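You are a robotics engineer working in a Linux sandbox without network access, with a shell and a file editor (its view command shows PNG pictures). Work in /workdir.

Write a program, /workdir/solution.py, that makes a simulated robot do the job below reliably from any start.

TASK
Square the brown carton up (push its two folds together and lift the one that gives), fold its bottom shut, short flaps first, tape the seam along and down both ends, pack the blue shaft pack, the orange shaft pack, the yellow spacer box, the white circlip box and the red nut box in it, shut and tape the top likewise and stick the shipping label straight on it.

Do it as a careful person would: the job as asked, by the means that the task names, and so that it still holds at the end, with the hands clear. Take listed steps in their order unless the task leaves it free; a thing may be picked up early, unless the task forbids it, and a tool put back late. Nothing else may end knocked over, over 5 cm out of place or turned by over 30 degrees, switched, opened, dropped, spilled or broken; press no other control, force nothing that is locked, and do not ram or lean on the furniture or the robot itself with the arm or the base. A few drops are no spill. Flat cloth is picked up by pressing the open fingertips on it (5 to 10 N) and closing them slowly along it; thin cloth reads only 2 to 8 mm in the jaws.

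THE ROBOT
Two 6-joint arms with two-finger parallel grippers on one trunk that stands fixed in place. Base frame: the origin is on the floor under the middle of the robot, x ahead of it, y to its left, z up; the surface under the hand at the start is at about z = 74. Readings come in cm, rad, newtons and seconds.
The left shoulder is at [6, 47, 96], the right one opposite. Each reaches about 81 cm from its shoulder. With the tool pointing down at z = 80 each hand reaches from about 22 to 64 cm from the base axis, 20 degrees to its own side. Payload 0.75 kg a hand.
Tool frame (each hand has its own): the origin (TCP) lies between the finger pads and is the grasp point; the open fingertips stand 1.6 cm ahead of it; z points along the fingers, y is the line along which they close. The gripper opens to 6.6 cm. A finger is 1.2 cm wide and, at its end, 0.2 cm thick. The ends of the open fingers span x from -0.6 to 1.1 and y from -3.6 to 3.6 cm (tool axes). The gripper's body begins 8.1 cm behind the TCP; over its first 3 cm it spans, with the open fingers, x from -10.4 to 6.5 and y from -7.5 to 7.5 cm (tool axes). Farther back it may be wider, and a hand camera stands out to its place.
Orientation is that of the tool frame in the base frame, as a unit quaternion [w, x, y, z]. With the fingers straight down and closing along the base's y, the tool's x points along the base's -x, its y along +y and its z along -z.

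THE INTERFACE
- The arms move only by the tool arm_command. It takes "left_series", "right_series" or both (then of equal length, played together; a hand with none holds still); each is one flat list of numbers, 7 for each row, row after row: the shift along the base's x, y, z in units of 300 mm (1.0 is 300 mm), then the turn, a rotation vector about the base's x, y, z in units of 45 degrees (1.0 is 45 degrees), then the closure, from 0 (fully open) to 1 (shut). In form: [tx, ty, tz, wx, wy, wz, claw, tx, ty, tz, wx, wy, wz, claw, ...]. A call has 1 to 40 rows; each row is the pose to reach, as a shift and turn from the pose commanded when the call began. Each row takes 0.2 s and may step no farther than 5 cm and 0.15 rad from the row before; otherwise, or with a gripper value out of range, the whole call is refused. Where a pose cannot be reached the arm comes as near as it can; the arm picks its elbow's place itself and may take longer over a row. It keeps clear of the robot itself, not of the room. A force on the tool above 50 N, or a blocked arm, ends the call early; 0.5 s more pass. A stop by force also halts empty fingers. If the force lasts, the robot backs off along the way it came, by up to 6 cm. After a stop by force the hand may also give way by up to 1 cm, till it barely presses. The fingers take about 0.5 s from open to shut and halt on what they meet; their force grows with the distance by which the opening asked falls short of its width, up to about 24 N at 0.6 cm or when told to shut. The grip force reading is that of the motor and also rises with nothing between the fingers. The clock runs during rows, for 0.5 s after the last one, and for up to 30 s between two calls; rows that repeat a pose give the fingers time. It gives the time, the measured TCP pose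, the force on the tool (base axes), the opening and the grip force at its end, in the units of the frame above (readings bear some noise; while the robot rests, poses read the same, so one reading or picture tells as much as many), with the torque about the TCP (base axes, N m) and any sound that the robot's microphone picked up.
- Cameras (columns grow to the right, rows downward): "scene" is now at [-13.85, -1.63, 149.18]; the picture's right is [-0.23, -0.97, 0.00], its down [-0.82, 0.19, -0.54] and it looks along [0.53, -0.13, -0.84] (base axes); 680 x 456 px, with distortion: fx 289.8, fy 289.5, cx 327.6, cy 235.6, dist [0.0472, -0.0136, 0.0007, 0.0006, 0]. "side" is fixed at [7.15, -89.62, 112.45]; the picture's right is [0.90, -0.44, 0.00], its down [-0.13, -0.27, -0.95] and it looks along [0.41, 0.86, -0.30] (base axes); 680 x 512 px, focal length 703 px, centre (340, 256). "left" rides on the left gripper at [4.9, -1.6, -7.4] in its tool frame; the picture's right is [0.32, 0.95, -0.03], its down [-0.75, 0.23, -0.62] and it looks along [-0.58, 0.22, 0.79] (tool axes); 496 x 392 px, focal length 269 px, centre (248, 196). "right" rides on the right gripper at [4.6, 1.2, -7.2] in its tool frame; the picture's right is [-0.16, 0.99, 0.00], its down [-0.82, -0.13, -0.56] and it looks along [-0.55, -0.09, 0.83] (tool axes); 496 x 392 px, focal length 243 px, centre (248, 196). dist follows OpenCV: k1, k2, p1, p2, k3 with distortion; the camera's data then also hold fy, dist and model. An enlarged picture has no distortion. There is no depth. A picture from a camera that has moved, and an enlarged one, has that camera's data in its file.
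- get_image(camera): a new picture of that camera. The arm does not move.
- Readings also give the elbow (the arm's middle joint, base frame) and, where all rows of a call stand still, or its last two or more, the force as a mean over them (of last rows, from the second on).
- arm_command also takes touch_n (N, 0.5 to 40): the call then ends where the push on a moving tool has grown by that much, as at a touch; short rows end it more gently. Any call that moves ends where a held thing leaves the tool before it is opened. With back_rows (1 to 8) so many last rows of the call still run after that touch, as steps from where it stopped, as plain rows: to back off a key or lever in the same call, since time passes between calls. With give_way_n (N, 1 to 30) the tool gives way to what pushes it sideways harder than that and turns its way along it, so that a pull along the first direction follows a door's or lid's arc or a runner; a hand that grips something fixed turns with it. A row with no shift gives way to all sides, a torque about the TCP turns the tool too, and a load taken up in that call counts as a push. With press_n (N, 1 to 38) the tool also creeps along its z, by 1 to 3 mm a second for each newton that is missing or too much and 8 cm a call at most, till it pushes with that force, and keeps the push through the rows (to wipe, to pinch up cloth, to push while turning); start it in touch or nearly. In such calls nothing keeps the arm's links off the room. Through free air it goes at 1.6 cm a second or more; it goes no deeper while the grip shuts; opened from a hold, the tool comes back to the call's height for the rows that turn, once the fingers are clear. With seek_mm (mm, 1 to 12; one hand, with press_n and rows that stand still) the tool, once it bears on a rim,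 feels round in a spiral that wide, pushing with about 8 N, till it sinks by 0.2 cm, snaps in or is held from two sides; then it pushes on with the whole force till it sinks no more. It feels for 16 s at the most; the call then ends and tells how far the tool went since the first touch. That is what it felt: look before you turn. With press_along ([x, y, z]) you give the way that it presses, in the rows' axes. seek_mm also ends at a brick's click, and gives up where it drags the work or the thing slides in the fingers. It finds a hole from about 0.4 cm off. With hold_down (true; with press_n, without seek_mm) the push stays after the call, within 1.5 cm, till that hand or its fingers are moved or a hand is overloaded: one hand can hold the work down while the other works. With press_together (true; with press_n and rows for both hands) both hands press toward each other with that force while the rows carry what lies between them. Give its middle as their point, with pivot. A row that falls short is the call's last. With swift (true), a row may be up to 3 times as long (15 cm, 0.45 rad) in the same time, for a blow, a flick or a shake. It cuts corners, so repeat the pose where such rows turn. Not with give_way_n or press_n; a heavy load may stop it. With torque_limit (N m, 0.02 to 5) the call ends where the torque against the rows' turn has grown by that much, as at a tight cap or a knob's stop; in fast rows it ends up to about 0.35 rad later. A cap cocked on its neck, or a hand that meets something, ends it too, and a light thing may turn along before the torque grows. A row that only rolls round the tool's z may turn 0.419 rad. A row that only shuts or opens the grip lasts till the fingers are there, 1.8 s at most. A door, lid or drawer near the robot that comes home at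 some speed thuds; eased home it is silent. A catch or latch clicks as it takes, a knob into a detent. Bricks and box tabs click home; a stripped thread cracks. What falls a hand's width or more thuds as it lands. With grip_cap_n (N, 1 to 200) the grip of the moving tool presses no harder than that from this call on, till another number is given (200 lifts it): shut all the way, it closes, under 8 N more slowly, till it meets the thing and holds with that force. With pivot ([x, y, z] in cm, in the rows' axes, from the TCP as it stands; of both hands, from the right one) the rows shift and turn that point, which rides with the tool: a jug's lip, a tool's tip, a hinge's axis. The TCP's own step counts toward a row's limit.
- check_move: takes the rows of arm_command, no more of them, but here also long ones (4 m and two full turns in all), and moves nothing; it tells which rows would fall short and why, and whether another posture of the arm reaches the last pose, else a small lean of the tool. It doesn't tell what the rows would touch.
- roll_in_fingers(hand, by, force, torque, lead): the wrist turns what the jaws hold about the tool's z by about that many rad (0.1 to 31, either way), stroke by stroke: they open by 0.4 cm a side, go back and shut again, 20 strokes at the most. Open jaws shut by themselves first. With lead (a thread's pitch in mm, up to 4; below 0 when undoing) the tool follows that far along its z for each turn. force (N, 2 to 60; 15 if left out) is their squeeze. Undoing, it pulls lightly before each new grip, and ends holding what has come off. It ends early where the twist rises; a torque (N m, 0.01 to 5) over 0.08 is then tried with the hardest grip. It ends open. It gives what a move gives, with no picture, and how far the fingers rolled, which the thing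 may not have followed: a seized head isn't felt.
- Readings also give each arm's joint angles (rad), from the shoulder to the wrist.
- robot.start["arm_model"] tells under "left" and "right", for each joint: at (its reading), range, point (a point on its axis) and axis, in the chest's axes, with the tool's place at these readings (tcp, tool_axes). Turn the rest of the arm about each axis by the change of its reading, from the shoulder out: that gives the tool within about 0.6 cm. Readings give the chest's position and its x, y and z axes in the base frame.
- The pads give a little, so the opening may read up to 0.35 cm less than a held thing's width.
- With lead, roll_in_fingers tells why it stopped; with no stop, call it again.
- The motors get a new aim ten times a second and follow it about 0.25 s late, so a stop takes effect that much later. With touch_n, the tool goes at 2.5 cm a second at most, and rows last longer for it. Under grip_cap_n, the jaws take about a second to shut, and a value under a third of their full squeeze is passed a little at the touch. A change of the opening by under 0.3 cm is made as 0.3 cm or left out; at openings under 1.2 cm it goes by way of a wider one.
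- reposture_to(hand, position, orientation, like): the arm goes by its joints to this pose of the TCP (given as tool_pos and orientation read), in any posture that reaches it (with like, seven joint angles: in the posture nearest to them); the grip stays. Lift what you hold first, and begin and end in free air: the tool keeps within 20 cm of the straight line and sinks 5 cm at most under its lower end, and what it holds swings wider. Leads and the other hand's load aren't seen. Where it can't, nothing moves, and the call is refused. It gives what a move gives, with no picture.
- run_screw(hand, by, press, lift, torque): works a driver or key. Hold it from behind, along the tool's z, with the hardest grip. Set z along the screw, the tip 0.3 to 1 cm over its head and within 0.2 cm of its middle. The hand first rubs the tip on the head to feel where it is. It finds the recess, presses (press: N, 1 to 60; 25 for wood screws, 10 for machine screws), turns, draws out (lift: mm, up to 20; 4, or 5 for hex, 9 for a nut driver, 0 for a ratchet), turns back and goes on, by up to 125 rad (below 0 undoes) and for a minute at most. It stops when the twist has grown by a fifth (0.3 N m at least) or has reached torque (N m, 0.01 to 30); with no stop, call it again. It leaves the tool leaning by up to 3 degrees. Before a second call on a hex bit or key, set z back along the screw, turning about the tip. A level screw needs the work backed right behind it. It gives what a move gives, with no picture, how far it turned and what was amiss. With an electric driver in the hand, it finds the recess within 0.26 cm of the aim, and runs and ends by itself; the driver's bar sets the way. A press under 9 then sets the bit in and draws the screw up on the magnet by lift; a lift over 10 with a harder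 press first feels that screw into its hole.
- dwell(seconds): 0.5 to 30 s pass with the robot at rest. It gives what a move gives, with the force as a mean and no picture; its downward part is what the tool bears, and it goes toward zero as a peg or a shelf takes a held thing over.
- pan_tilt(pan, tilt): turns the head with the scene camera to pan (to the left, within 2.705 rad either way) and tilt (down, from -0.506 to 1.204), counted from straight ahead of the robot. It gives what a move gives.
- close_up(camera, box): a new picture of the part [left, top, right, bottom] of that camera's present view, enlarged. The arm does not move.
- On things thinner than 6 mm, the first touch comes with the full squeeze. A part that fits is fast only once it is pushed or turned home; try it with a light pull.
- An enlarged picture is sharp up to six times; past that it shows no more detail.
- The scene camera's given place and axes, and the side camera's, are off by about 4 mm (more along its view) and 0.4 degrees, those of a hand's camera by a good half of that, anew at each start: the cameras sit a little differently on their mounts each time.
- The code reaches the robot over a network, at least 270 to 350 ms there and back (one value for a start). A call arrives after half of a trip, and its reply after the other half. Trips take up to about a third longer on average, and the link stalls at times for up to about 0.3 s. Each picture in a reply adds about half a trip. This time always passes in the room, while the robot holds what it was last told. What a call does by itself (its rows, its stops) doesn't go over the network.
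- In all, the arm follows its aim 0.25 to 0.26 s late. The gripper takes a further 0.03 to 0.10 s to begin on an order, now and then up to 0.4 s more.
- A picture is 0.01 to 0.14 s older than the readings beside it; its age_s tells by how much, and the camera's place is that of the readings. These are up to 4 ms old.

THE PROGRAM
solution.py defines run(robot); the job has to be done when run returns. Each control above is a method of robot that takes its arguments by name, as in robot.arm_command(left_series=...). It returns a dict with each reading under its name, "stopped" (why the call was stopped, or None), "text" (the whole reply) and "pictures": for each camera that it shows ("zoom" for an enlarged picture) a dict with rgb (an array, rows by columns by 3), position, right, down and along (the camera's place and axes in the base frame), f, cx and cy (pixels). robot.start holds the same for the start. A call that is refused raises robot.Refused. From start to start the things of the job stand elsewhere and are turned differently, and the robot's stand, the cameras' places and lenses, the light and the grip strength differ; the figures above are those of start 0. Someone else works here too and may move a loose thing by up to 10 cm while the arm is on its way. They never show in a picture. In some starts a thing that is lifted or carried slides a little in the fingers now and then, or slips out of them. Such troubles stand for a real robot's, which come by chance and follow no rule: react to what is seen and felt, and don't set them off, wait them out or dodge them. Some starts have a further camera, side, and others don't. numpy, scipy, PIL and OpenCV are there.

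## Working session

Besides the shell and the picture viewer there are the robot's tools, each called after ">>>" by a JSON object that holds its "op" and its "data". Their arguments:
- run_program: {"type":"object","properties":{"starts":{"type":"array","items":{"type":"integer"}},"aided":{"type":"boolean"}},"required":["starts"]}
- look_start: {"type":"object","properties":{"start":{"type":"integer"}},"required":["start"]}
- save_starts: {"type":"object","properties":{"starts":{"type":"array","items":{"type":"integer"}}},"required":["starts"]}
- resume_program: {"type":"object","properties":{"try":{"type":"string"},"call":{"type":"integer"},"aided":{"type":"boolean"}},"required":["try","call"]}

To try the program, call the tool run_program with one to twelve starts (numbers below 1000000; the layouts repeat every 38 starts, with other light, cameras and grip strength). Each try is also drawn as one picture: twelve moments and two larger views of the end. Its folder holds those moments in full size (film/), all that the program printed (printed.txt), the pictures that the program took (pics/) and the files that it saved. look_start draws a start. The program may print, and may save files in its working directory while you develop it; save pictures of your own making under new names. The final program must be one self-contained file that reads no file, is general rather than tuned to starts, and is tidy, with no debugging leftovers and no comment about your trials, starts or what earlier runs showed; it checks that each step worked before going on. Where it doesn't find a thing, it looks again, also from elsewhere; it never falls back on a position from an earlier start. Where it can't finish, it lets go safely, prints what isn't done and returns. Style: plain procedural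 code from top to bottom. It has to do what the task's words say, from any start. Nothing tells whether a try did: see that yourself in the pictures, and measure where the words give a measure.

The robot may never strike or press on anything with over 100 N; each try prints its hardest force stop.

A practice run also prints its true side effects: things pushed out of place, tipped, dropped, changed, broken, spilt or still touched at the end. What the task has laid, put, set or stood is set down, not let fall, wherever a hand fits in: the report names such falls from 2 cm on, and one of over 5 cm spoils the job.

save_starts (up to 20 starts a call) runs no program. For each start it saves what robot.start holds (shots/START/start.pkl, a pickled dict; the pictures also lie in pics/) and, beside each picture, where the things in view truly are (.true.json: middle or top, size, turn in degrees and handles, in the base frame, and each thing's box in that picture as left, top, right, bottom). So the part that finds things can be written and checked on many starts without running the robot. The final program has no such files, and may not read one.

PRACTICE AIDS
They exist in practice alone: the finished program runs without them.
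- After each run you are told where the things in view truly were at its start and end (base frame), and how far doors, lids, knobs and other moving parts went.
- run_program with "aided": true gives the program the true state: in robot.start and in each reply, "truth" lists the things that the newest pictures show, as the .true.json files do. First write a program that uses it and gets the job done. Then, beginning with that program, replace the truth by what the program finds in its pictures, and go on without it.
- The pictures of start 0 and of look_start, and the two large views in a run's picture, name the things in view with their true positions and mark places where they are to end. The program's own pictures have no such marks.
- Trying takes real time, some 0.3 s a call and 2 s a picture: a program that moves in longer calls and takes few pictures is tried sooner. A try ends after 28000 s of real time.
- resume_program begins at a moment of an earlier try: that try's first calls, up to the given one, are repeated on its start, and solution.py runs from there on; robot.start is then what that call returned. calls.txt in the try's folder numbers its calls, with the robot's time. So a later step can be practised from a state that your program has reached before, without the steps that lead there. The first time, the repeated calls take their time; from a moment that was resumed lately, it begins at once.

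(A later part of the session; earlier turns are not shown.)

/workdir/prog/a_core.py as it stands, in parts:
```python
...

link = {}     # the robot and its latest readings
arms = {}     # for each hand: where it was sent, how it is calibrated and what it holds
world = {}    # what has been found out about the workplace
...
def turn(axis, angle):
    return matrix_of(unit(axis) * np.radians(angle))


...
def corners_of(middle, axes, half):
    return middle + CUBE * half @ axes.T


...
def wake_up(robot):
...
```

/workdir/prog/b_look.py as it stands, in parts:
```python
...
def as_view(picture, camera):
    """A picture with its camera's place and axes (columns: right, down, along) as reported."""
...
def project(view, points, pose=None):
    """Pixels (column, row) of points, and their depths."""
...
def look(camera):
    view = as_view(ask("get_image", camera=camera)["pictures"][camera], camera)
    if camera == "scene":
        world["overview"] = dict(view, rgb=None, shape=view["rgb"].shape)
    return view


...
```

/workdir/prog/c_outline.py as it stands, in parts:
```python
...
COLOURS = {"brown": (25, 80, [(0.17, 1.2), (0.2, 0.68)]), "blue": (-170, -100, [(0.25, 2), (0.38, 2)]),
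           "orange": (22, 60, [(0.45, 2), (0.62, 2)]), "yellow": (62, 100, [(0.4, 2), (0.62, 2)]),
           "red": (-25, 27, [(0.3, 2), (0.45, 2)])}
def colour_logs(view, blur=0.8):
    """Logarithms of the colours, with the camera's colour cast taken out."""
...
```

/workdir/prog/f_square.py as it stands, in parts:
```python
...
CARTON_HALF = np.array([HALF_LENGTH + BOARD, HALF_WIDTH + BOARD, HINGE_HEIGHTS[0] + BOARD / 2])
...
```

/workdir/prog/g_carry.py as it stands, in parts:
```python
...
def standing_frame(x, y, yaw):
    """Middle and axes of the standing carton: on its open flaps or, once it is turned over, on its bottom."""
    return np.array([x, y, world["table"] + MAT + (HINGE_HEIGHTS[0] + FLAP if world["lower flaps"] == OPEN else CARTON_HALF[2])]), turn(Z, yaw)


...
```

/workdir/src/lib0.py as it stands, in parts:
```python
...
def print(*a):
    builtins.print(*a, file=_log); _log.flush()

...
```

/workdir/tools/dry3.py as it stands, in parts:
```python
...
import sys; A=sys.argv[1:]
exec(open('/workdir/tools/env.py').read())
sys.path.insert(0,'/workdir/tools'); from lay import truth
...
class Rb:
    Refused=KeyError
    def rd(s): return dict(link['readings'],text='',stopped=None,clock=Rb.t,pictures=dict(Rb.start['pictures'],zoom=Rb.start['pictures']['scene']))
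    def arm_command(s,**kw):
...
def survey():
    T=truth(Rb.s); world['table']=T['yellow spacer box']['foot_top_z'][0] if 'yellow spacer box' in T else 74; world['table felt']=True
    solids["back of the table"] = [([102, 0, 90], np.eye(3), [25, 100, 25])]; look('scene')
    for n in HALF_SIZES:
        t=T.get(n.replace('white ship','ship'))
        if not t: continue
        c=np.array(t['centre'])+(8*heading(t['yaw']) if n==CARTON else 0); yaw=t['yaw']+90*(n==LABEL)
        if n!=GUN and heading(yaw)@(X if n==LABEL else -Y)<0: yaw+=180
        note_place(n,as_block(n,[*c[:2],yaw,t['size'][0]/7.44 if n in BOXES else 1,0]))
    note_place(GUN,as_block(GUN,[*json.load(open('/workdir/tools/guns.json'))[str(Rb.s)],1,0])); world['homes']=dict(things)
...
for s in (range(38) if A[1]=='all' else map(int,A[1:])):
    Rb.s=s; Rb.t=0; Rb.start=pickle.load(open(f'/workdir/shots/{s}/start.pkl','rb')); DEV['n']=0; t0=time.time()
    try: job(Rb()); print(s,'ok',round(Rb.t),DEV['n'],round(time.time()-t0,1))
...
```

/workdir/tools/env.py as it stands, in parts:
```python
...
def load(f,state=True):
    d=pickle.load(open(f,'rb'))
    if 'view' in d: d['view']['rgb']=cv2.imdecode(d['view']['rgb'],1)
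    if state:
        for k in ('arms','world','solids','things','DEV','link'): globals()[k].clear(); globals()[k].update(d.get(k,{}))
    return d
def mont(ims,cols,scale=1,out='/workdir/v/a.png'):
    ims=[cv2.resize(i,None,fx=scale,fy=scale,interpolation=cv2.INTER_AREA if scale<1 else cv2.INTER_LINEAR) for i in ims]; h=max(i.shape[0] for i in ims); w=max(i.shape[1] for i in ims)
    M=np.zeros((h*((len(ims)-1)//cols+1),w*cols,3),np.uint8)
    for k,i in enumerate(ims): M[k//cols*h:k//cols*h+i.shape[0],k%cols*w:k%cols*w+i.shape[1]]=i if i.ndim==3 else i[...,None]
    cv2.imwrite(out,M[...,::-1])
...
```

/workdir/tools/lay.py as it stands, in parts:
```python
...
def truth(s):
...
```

View /workdir/v/a.png

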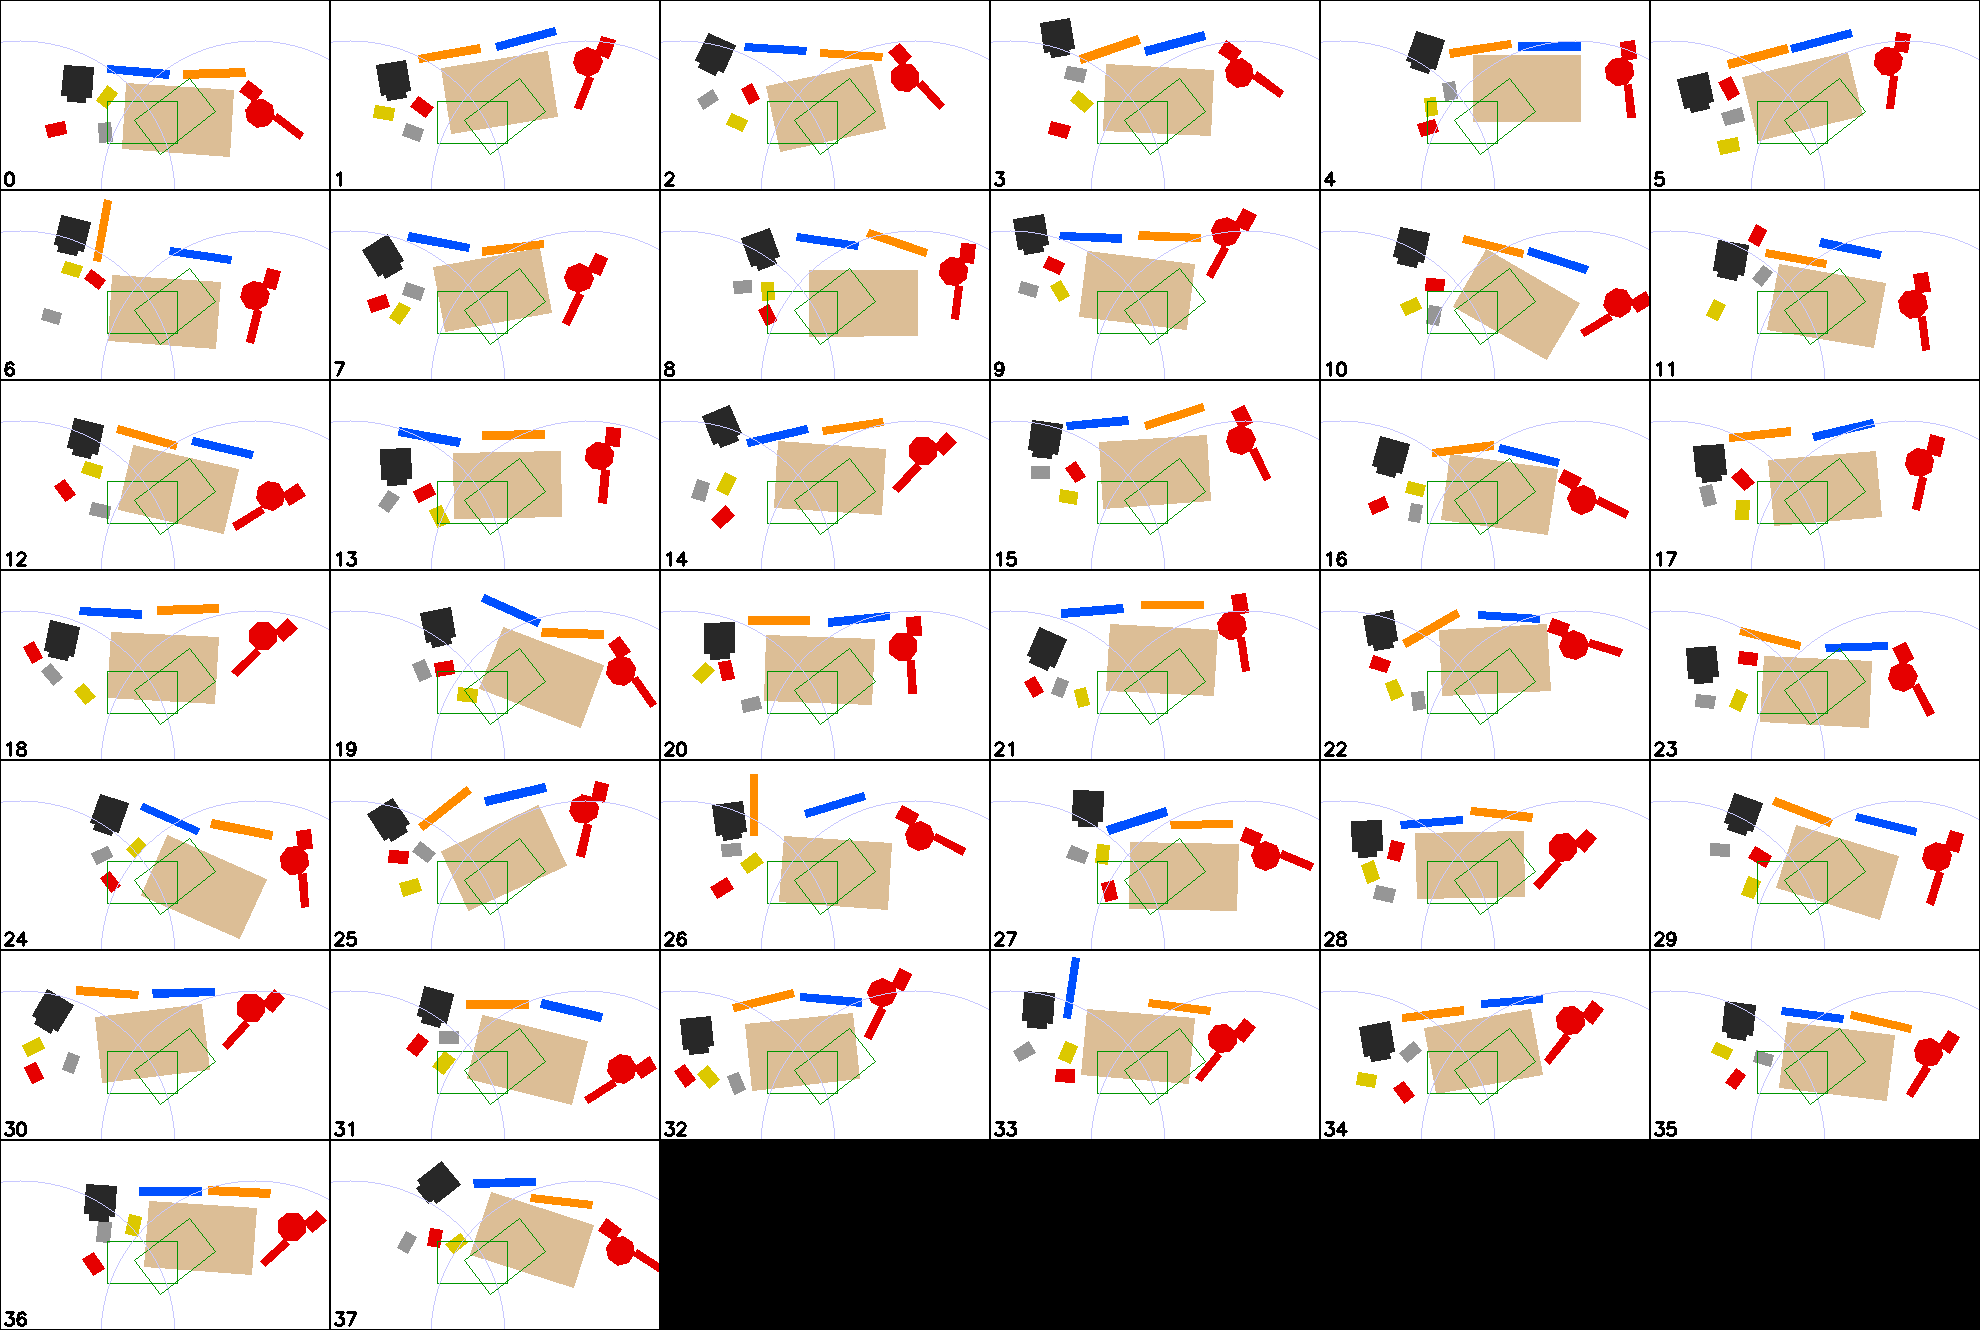

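```bash
cd /workdir && cat > /tmp/top.py <<'E'
IMS=[]
def job(robot):
    wake_up(robot); survey(); k=3.2; v=look('scene')
    x,y=np.meshgrid(np.arange(84,16,-1/k),np.arange(65,-55,-1/k),indexing='ij')
    p=project(v,np.stack([x,y,0*x+world['table']],-1))[0].astype(np.float32)
    im=cv2.remap(v['rgb'],p[...,0],p[...,1],cv2.INTER_LINEAR)
    for yy in (40,20,0): cv2.line(im,(int((65-yy)*k),0),(int((65-yy)*k),12),(255,0,0),2); cv2.line(im,(int((65-yy)*k),205),(int((65-yy)*k),220),(255,0,0),2)
    h=corners_of(*standing_frame(35,-2,-90),CARTON_HALF); cv2.polylines(im,[cv2.convexHull(np.int32(np.c_[(65-h[:,1])*k,(84-h[:,0])*k]))],True,(0,255,0),1)
    cv2.putText(im,str(Rb.s),(3,20),0,0.6,(255,255,0),2); IMS.append(im)
    mont(IMS,4)
E
python3 tools/dry3.py /tmp/top.py 0 4 8 10 19 24 27 31 36 37 1 5 25 21 14 30 | grep -v ok
```

```text
(no output)
```

View /workdir/v/a.png

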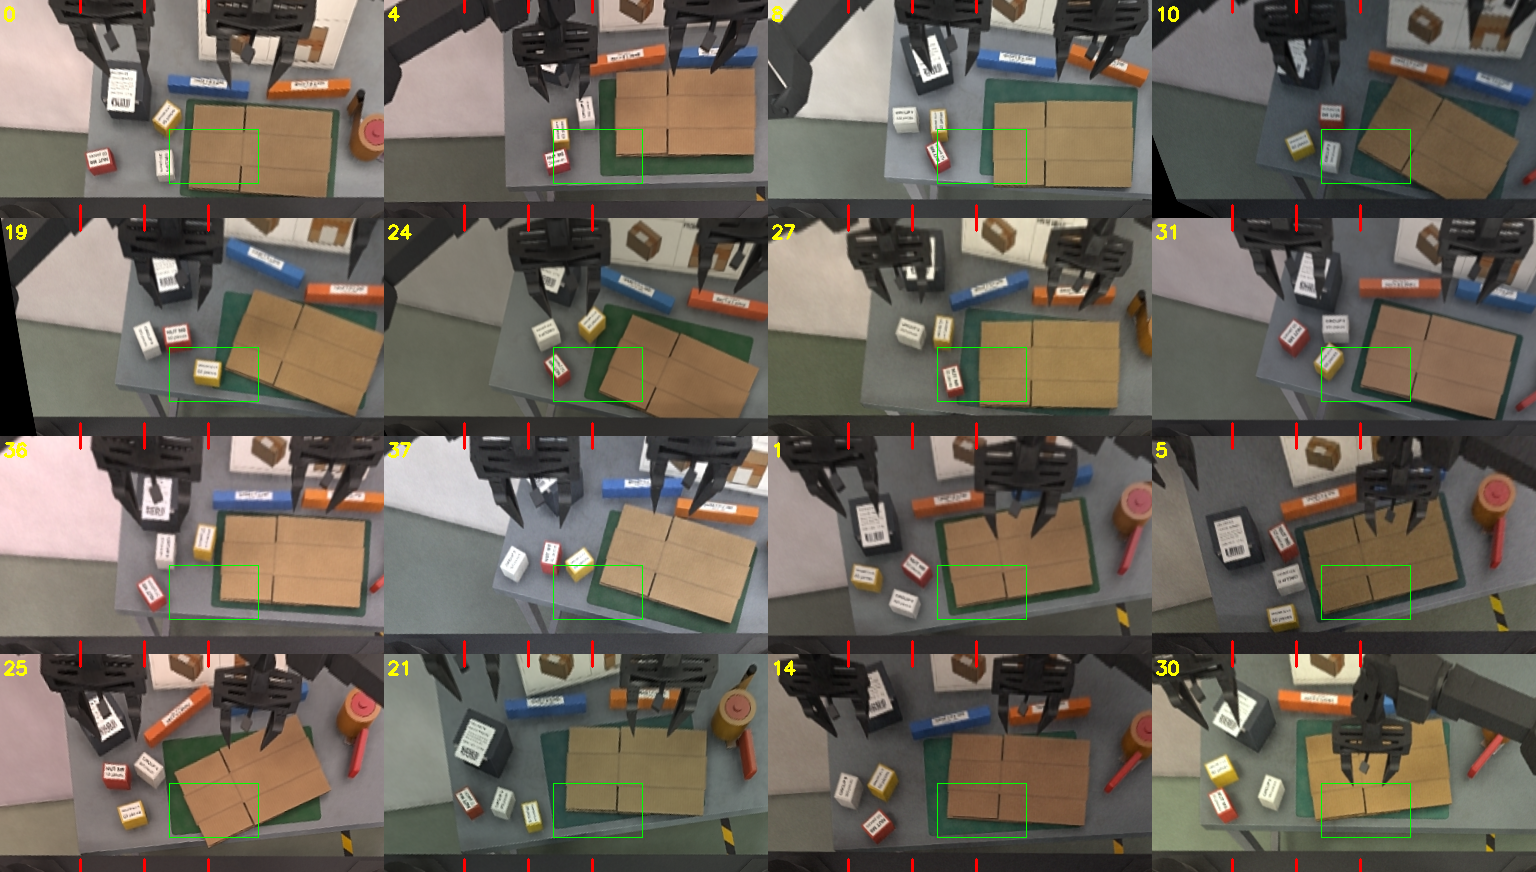

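```bash
cd /workdir && cat > /tmp/mat.py <<'E'
exec(open('/workdir/tools/env.py').read())
sys.path.insert(0,'/workdir/tools'); from lay import truth
ims=[]
for s in range(38):
    st=pickle.load(open(f'shots/{s}/start.pkl','rb')); T=truth(s); link['readings']=st; world.update(camera=np.zeros(6),casts={},table=T['yellow spacer box']['foot_top_z'][0] if 'yellow spacer box' in T else 74)
    v=as_view(st['pictures']['scene'],'scene'); k=3.
    x,y=np.meshgrid(np.arange(84,14,-1/k),np.arange(65,-65,-1/k),indexing='ij'); p=project(v,np.stack([x,y,0*x+world['table']],-1))[0].astype(np.float32)
    COLOURS['green']=(120,180.1,[(0.22,2)])
    logs=colour_logs(v); warm,yel=logs[...,0]-logs[...,1],logs[...,1]-logs[...,2]
    m=cv2.remap(((warm<-0.22)&(np.abs(yel)<-1.2*warm)&(yel>0.4*warm)).astype(np.uint8),p[...,0],p[...,1],cv2.INTER_NEAREST); m=cv2.morphologyEx(m,cv2.MORPH_OPEN,np.ones((3,3)))
    im=cv2.remap(v['rgb'],p[...,0],p[...,1],cv2.INTER_LINEAR); im[m>0]=(0,255,0)
    (cx,cy),(a,b),ang=cv2.minAreaRect(np.c_[x[m>0],y[m>0]].astype(np.float32))
    if a<b: a,b,ang=b,a,ang+90
    ang=ang%180-180; print(s,round(a,1),round(b,1),round(ang),end=' | ')
    B=turn(Z,ang); h=corners_of(np.array([cx,cy,0]),B,np.array([25+29,16+4,0])); cv2.polylines(im,[cv2.convexHull(np.int32(np.c_[(65-h[:,1])*k,(84-h[:,0])*k]))],True,(255,0,0),1)
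    cv2.putText(im,str(s),(3,20),0,0.6,(255,255,0),2); ims.append(im)
mont(ims,6,0.8)
E
python3 /tmp/mat.py
```

```text
0 47.2 29.1 -100 | 1 47.6 29.6 -81 | 2 47.7 30.6 -95 | 3 48.4 29.4 -84 | 4 47.6 29.8 -89 | 5 47.7 29.7 -76 | 6 48.0 29.8 -97 | 7 47.8 30.0 -91 | 8 47.4 29.9 -94 | 9 48.0 30.5 -90 | 10 48.4 30.3 -101 | 11 48.3 29.7 -99 | 12 48.1 30.5 -103 | 13 48.1 29.9 -87 | 14 47.4 30.8 -87 | 15 48.0 30.5 -85 | 16 42.9 30.3 -94 | 17 47.7 29.8 -88 | 18 48.1 30.5 -85 | 19 48.1 30.6 -98 | 20 47.5 30.2 -88 | 21 47.4 29.6 -82 | 22 47.5 29.7 -87 | 23 26.1 3.4 -2 | 24 47.6 30.3 -103 | 25 47.0 29.9 -84 | 26 47.3 29.3 -90 | 27 47.5 30.5 -96 | 28 48.0 30.7 -90 | 29 47.4 29.8 -94 | 30 47.5 29.8 -91 | 31 47.9 29.6 -104 | 32 92.2 33.1 -79 | 33 47.6 29.6 -95 | 34 47.7 30.4 -80 | 35 47.8 30.4 -97 | 36 47.7 29.5 -94 | 37 51.0 26.3 -130 | 
```

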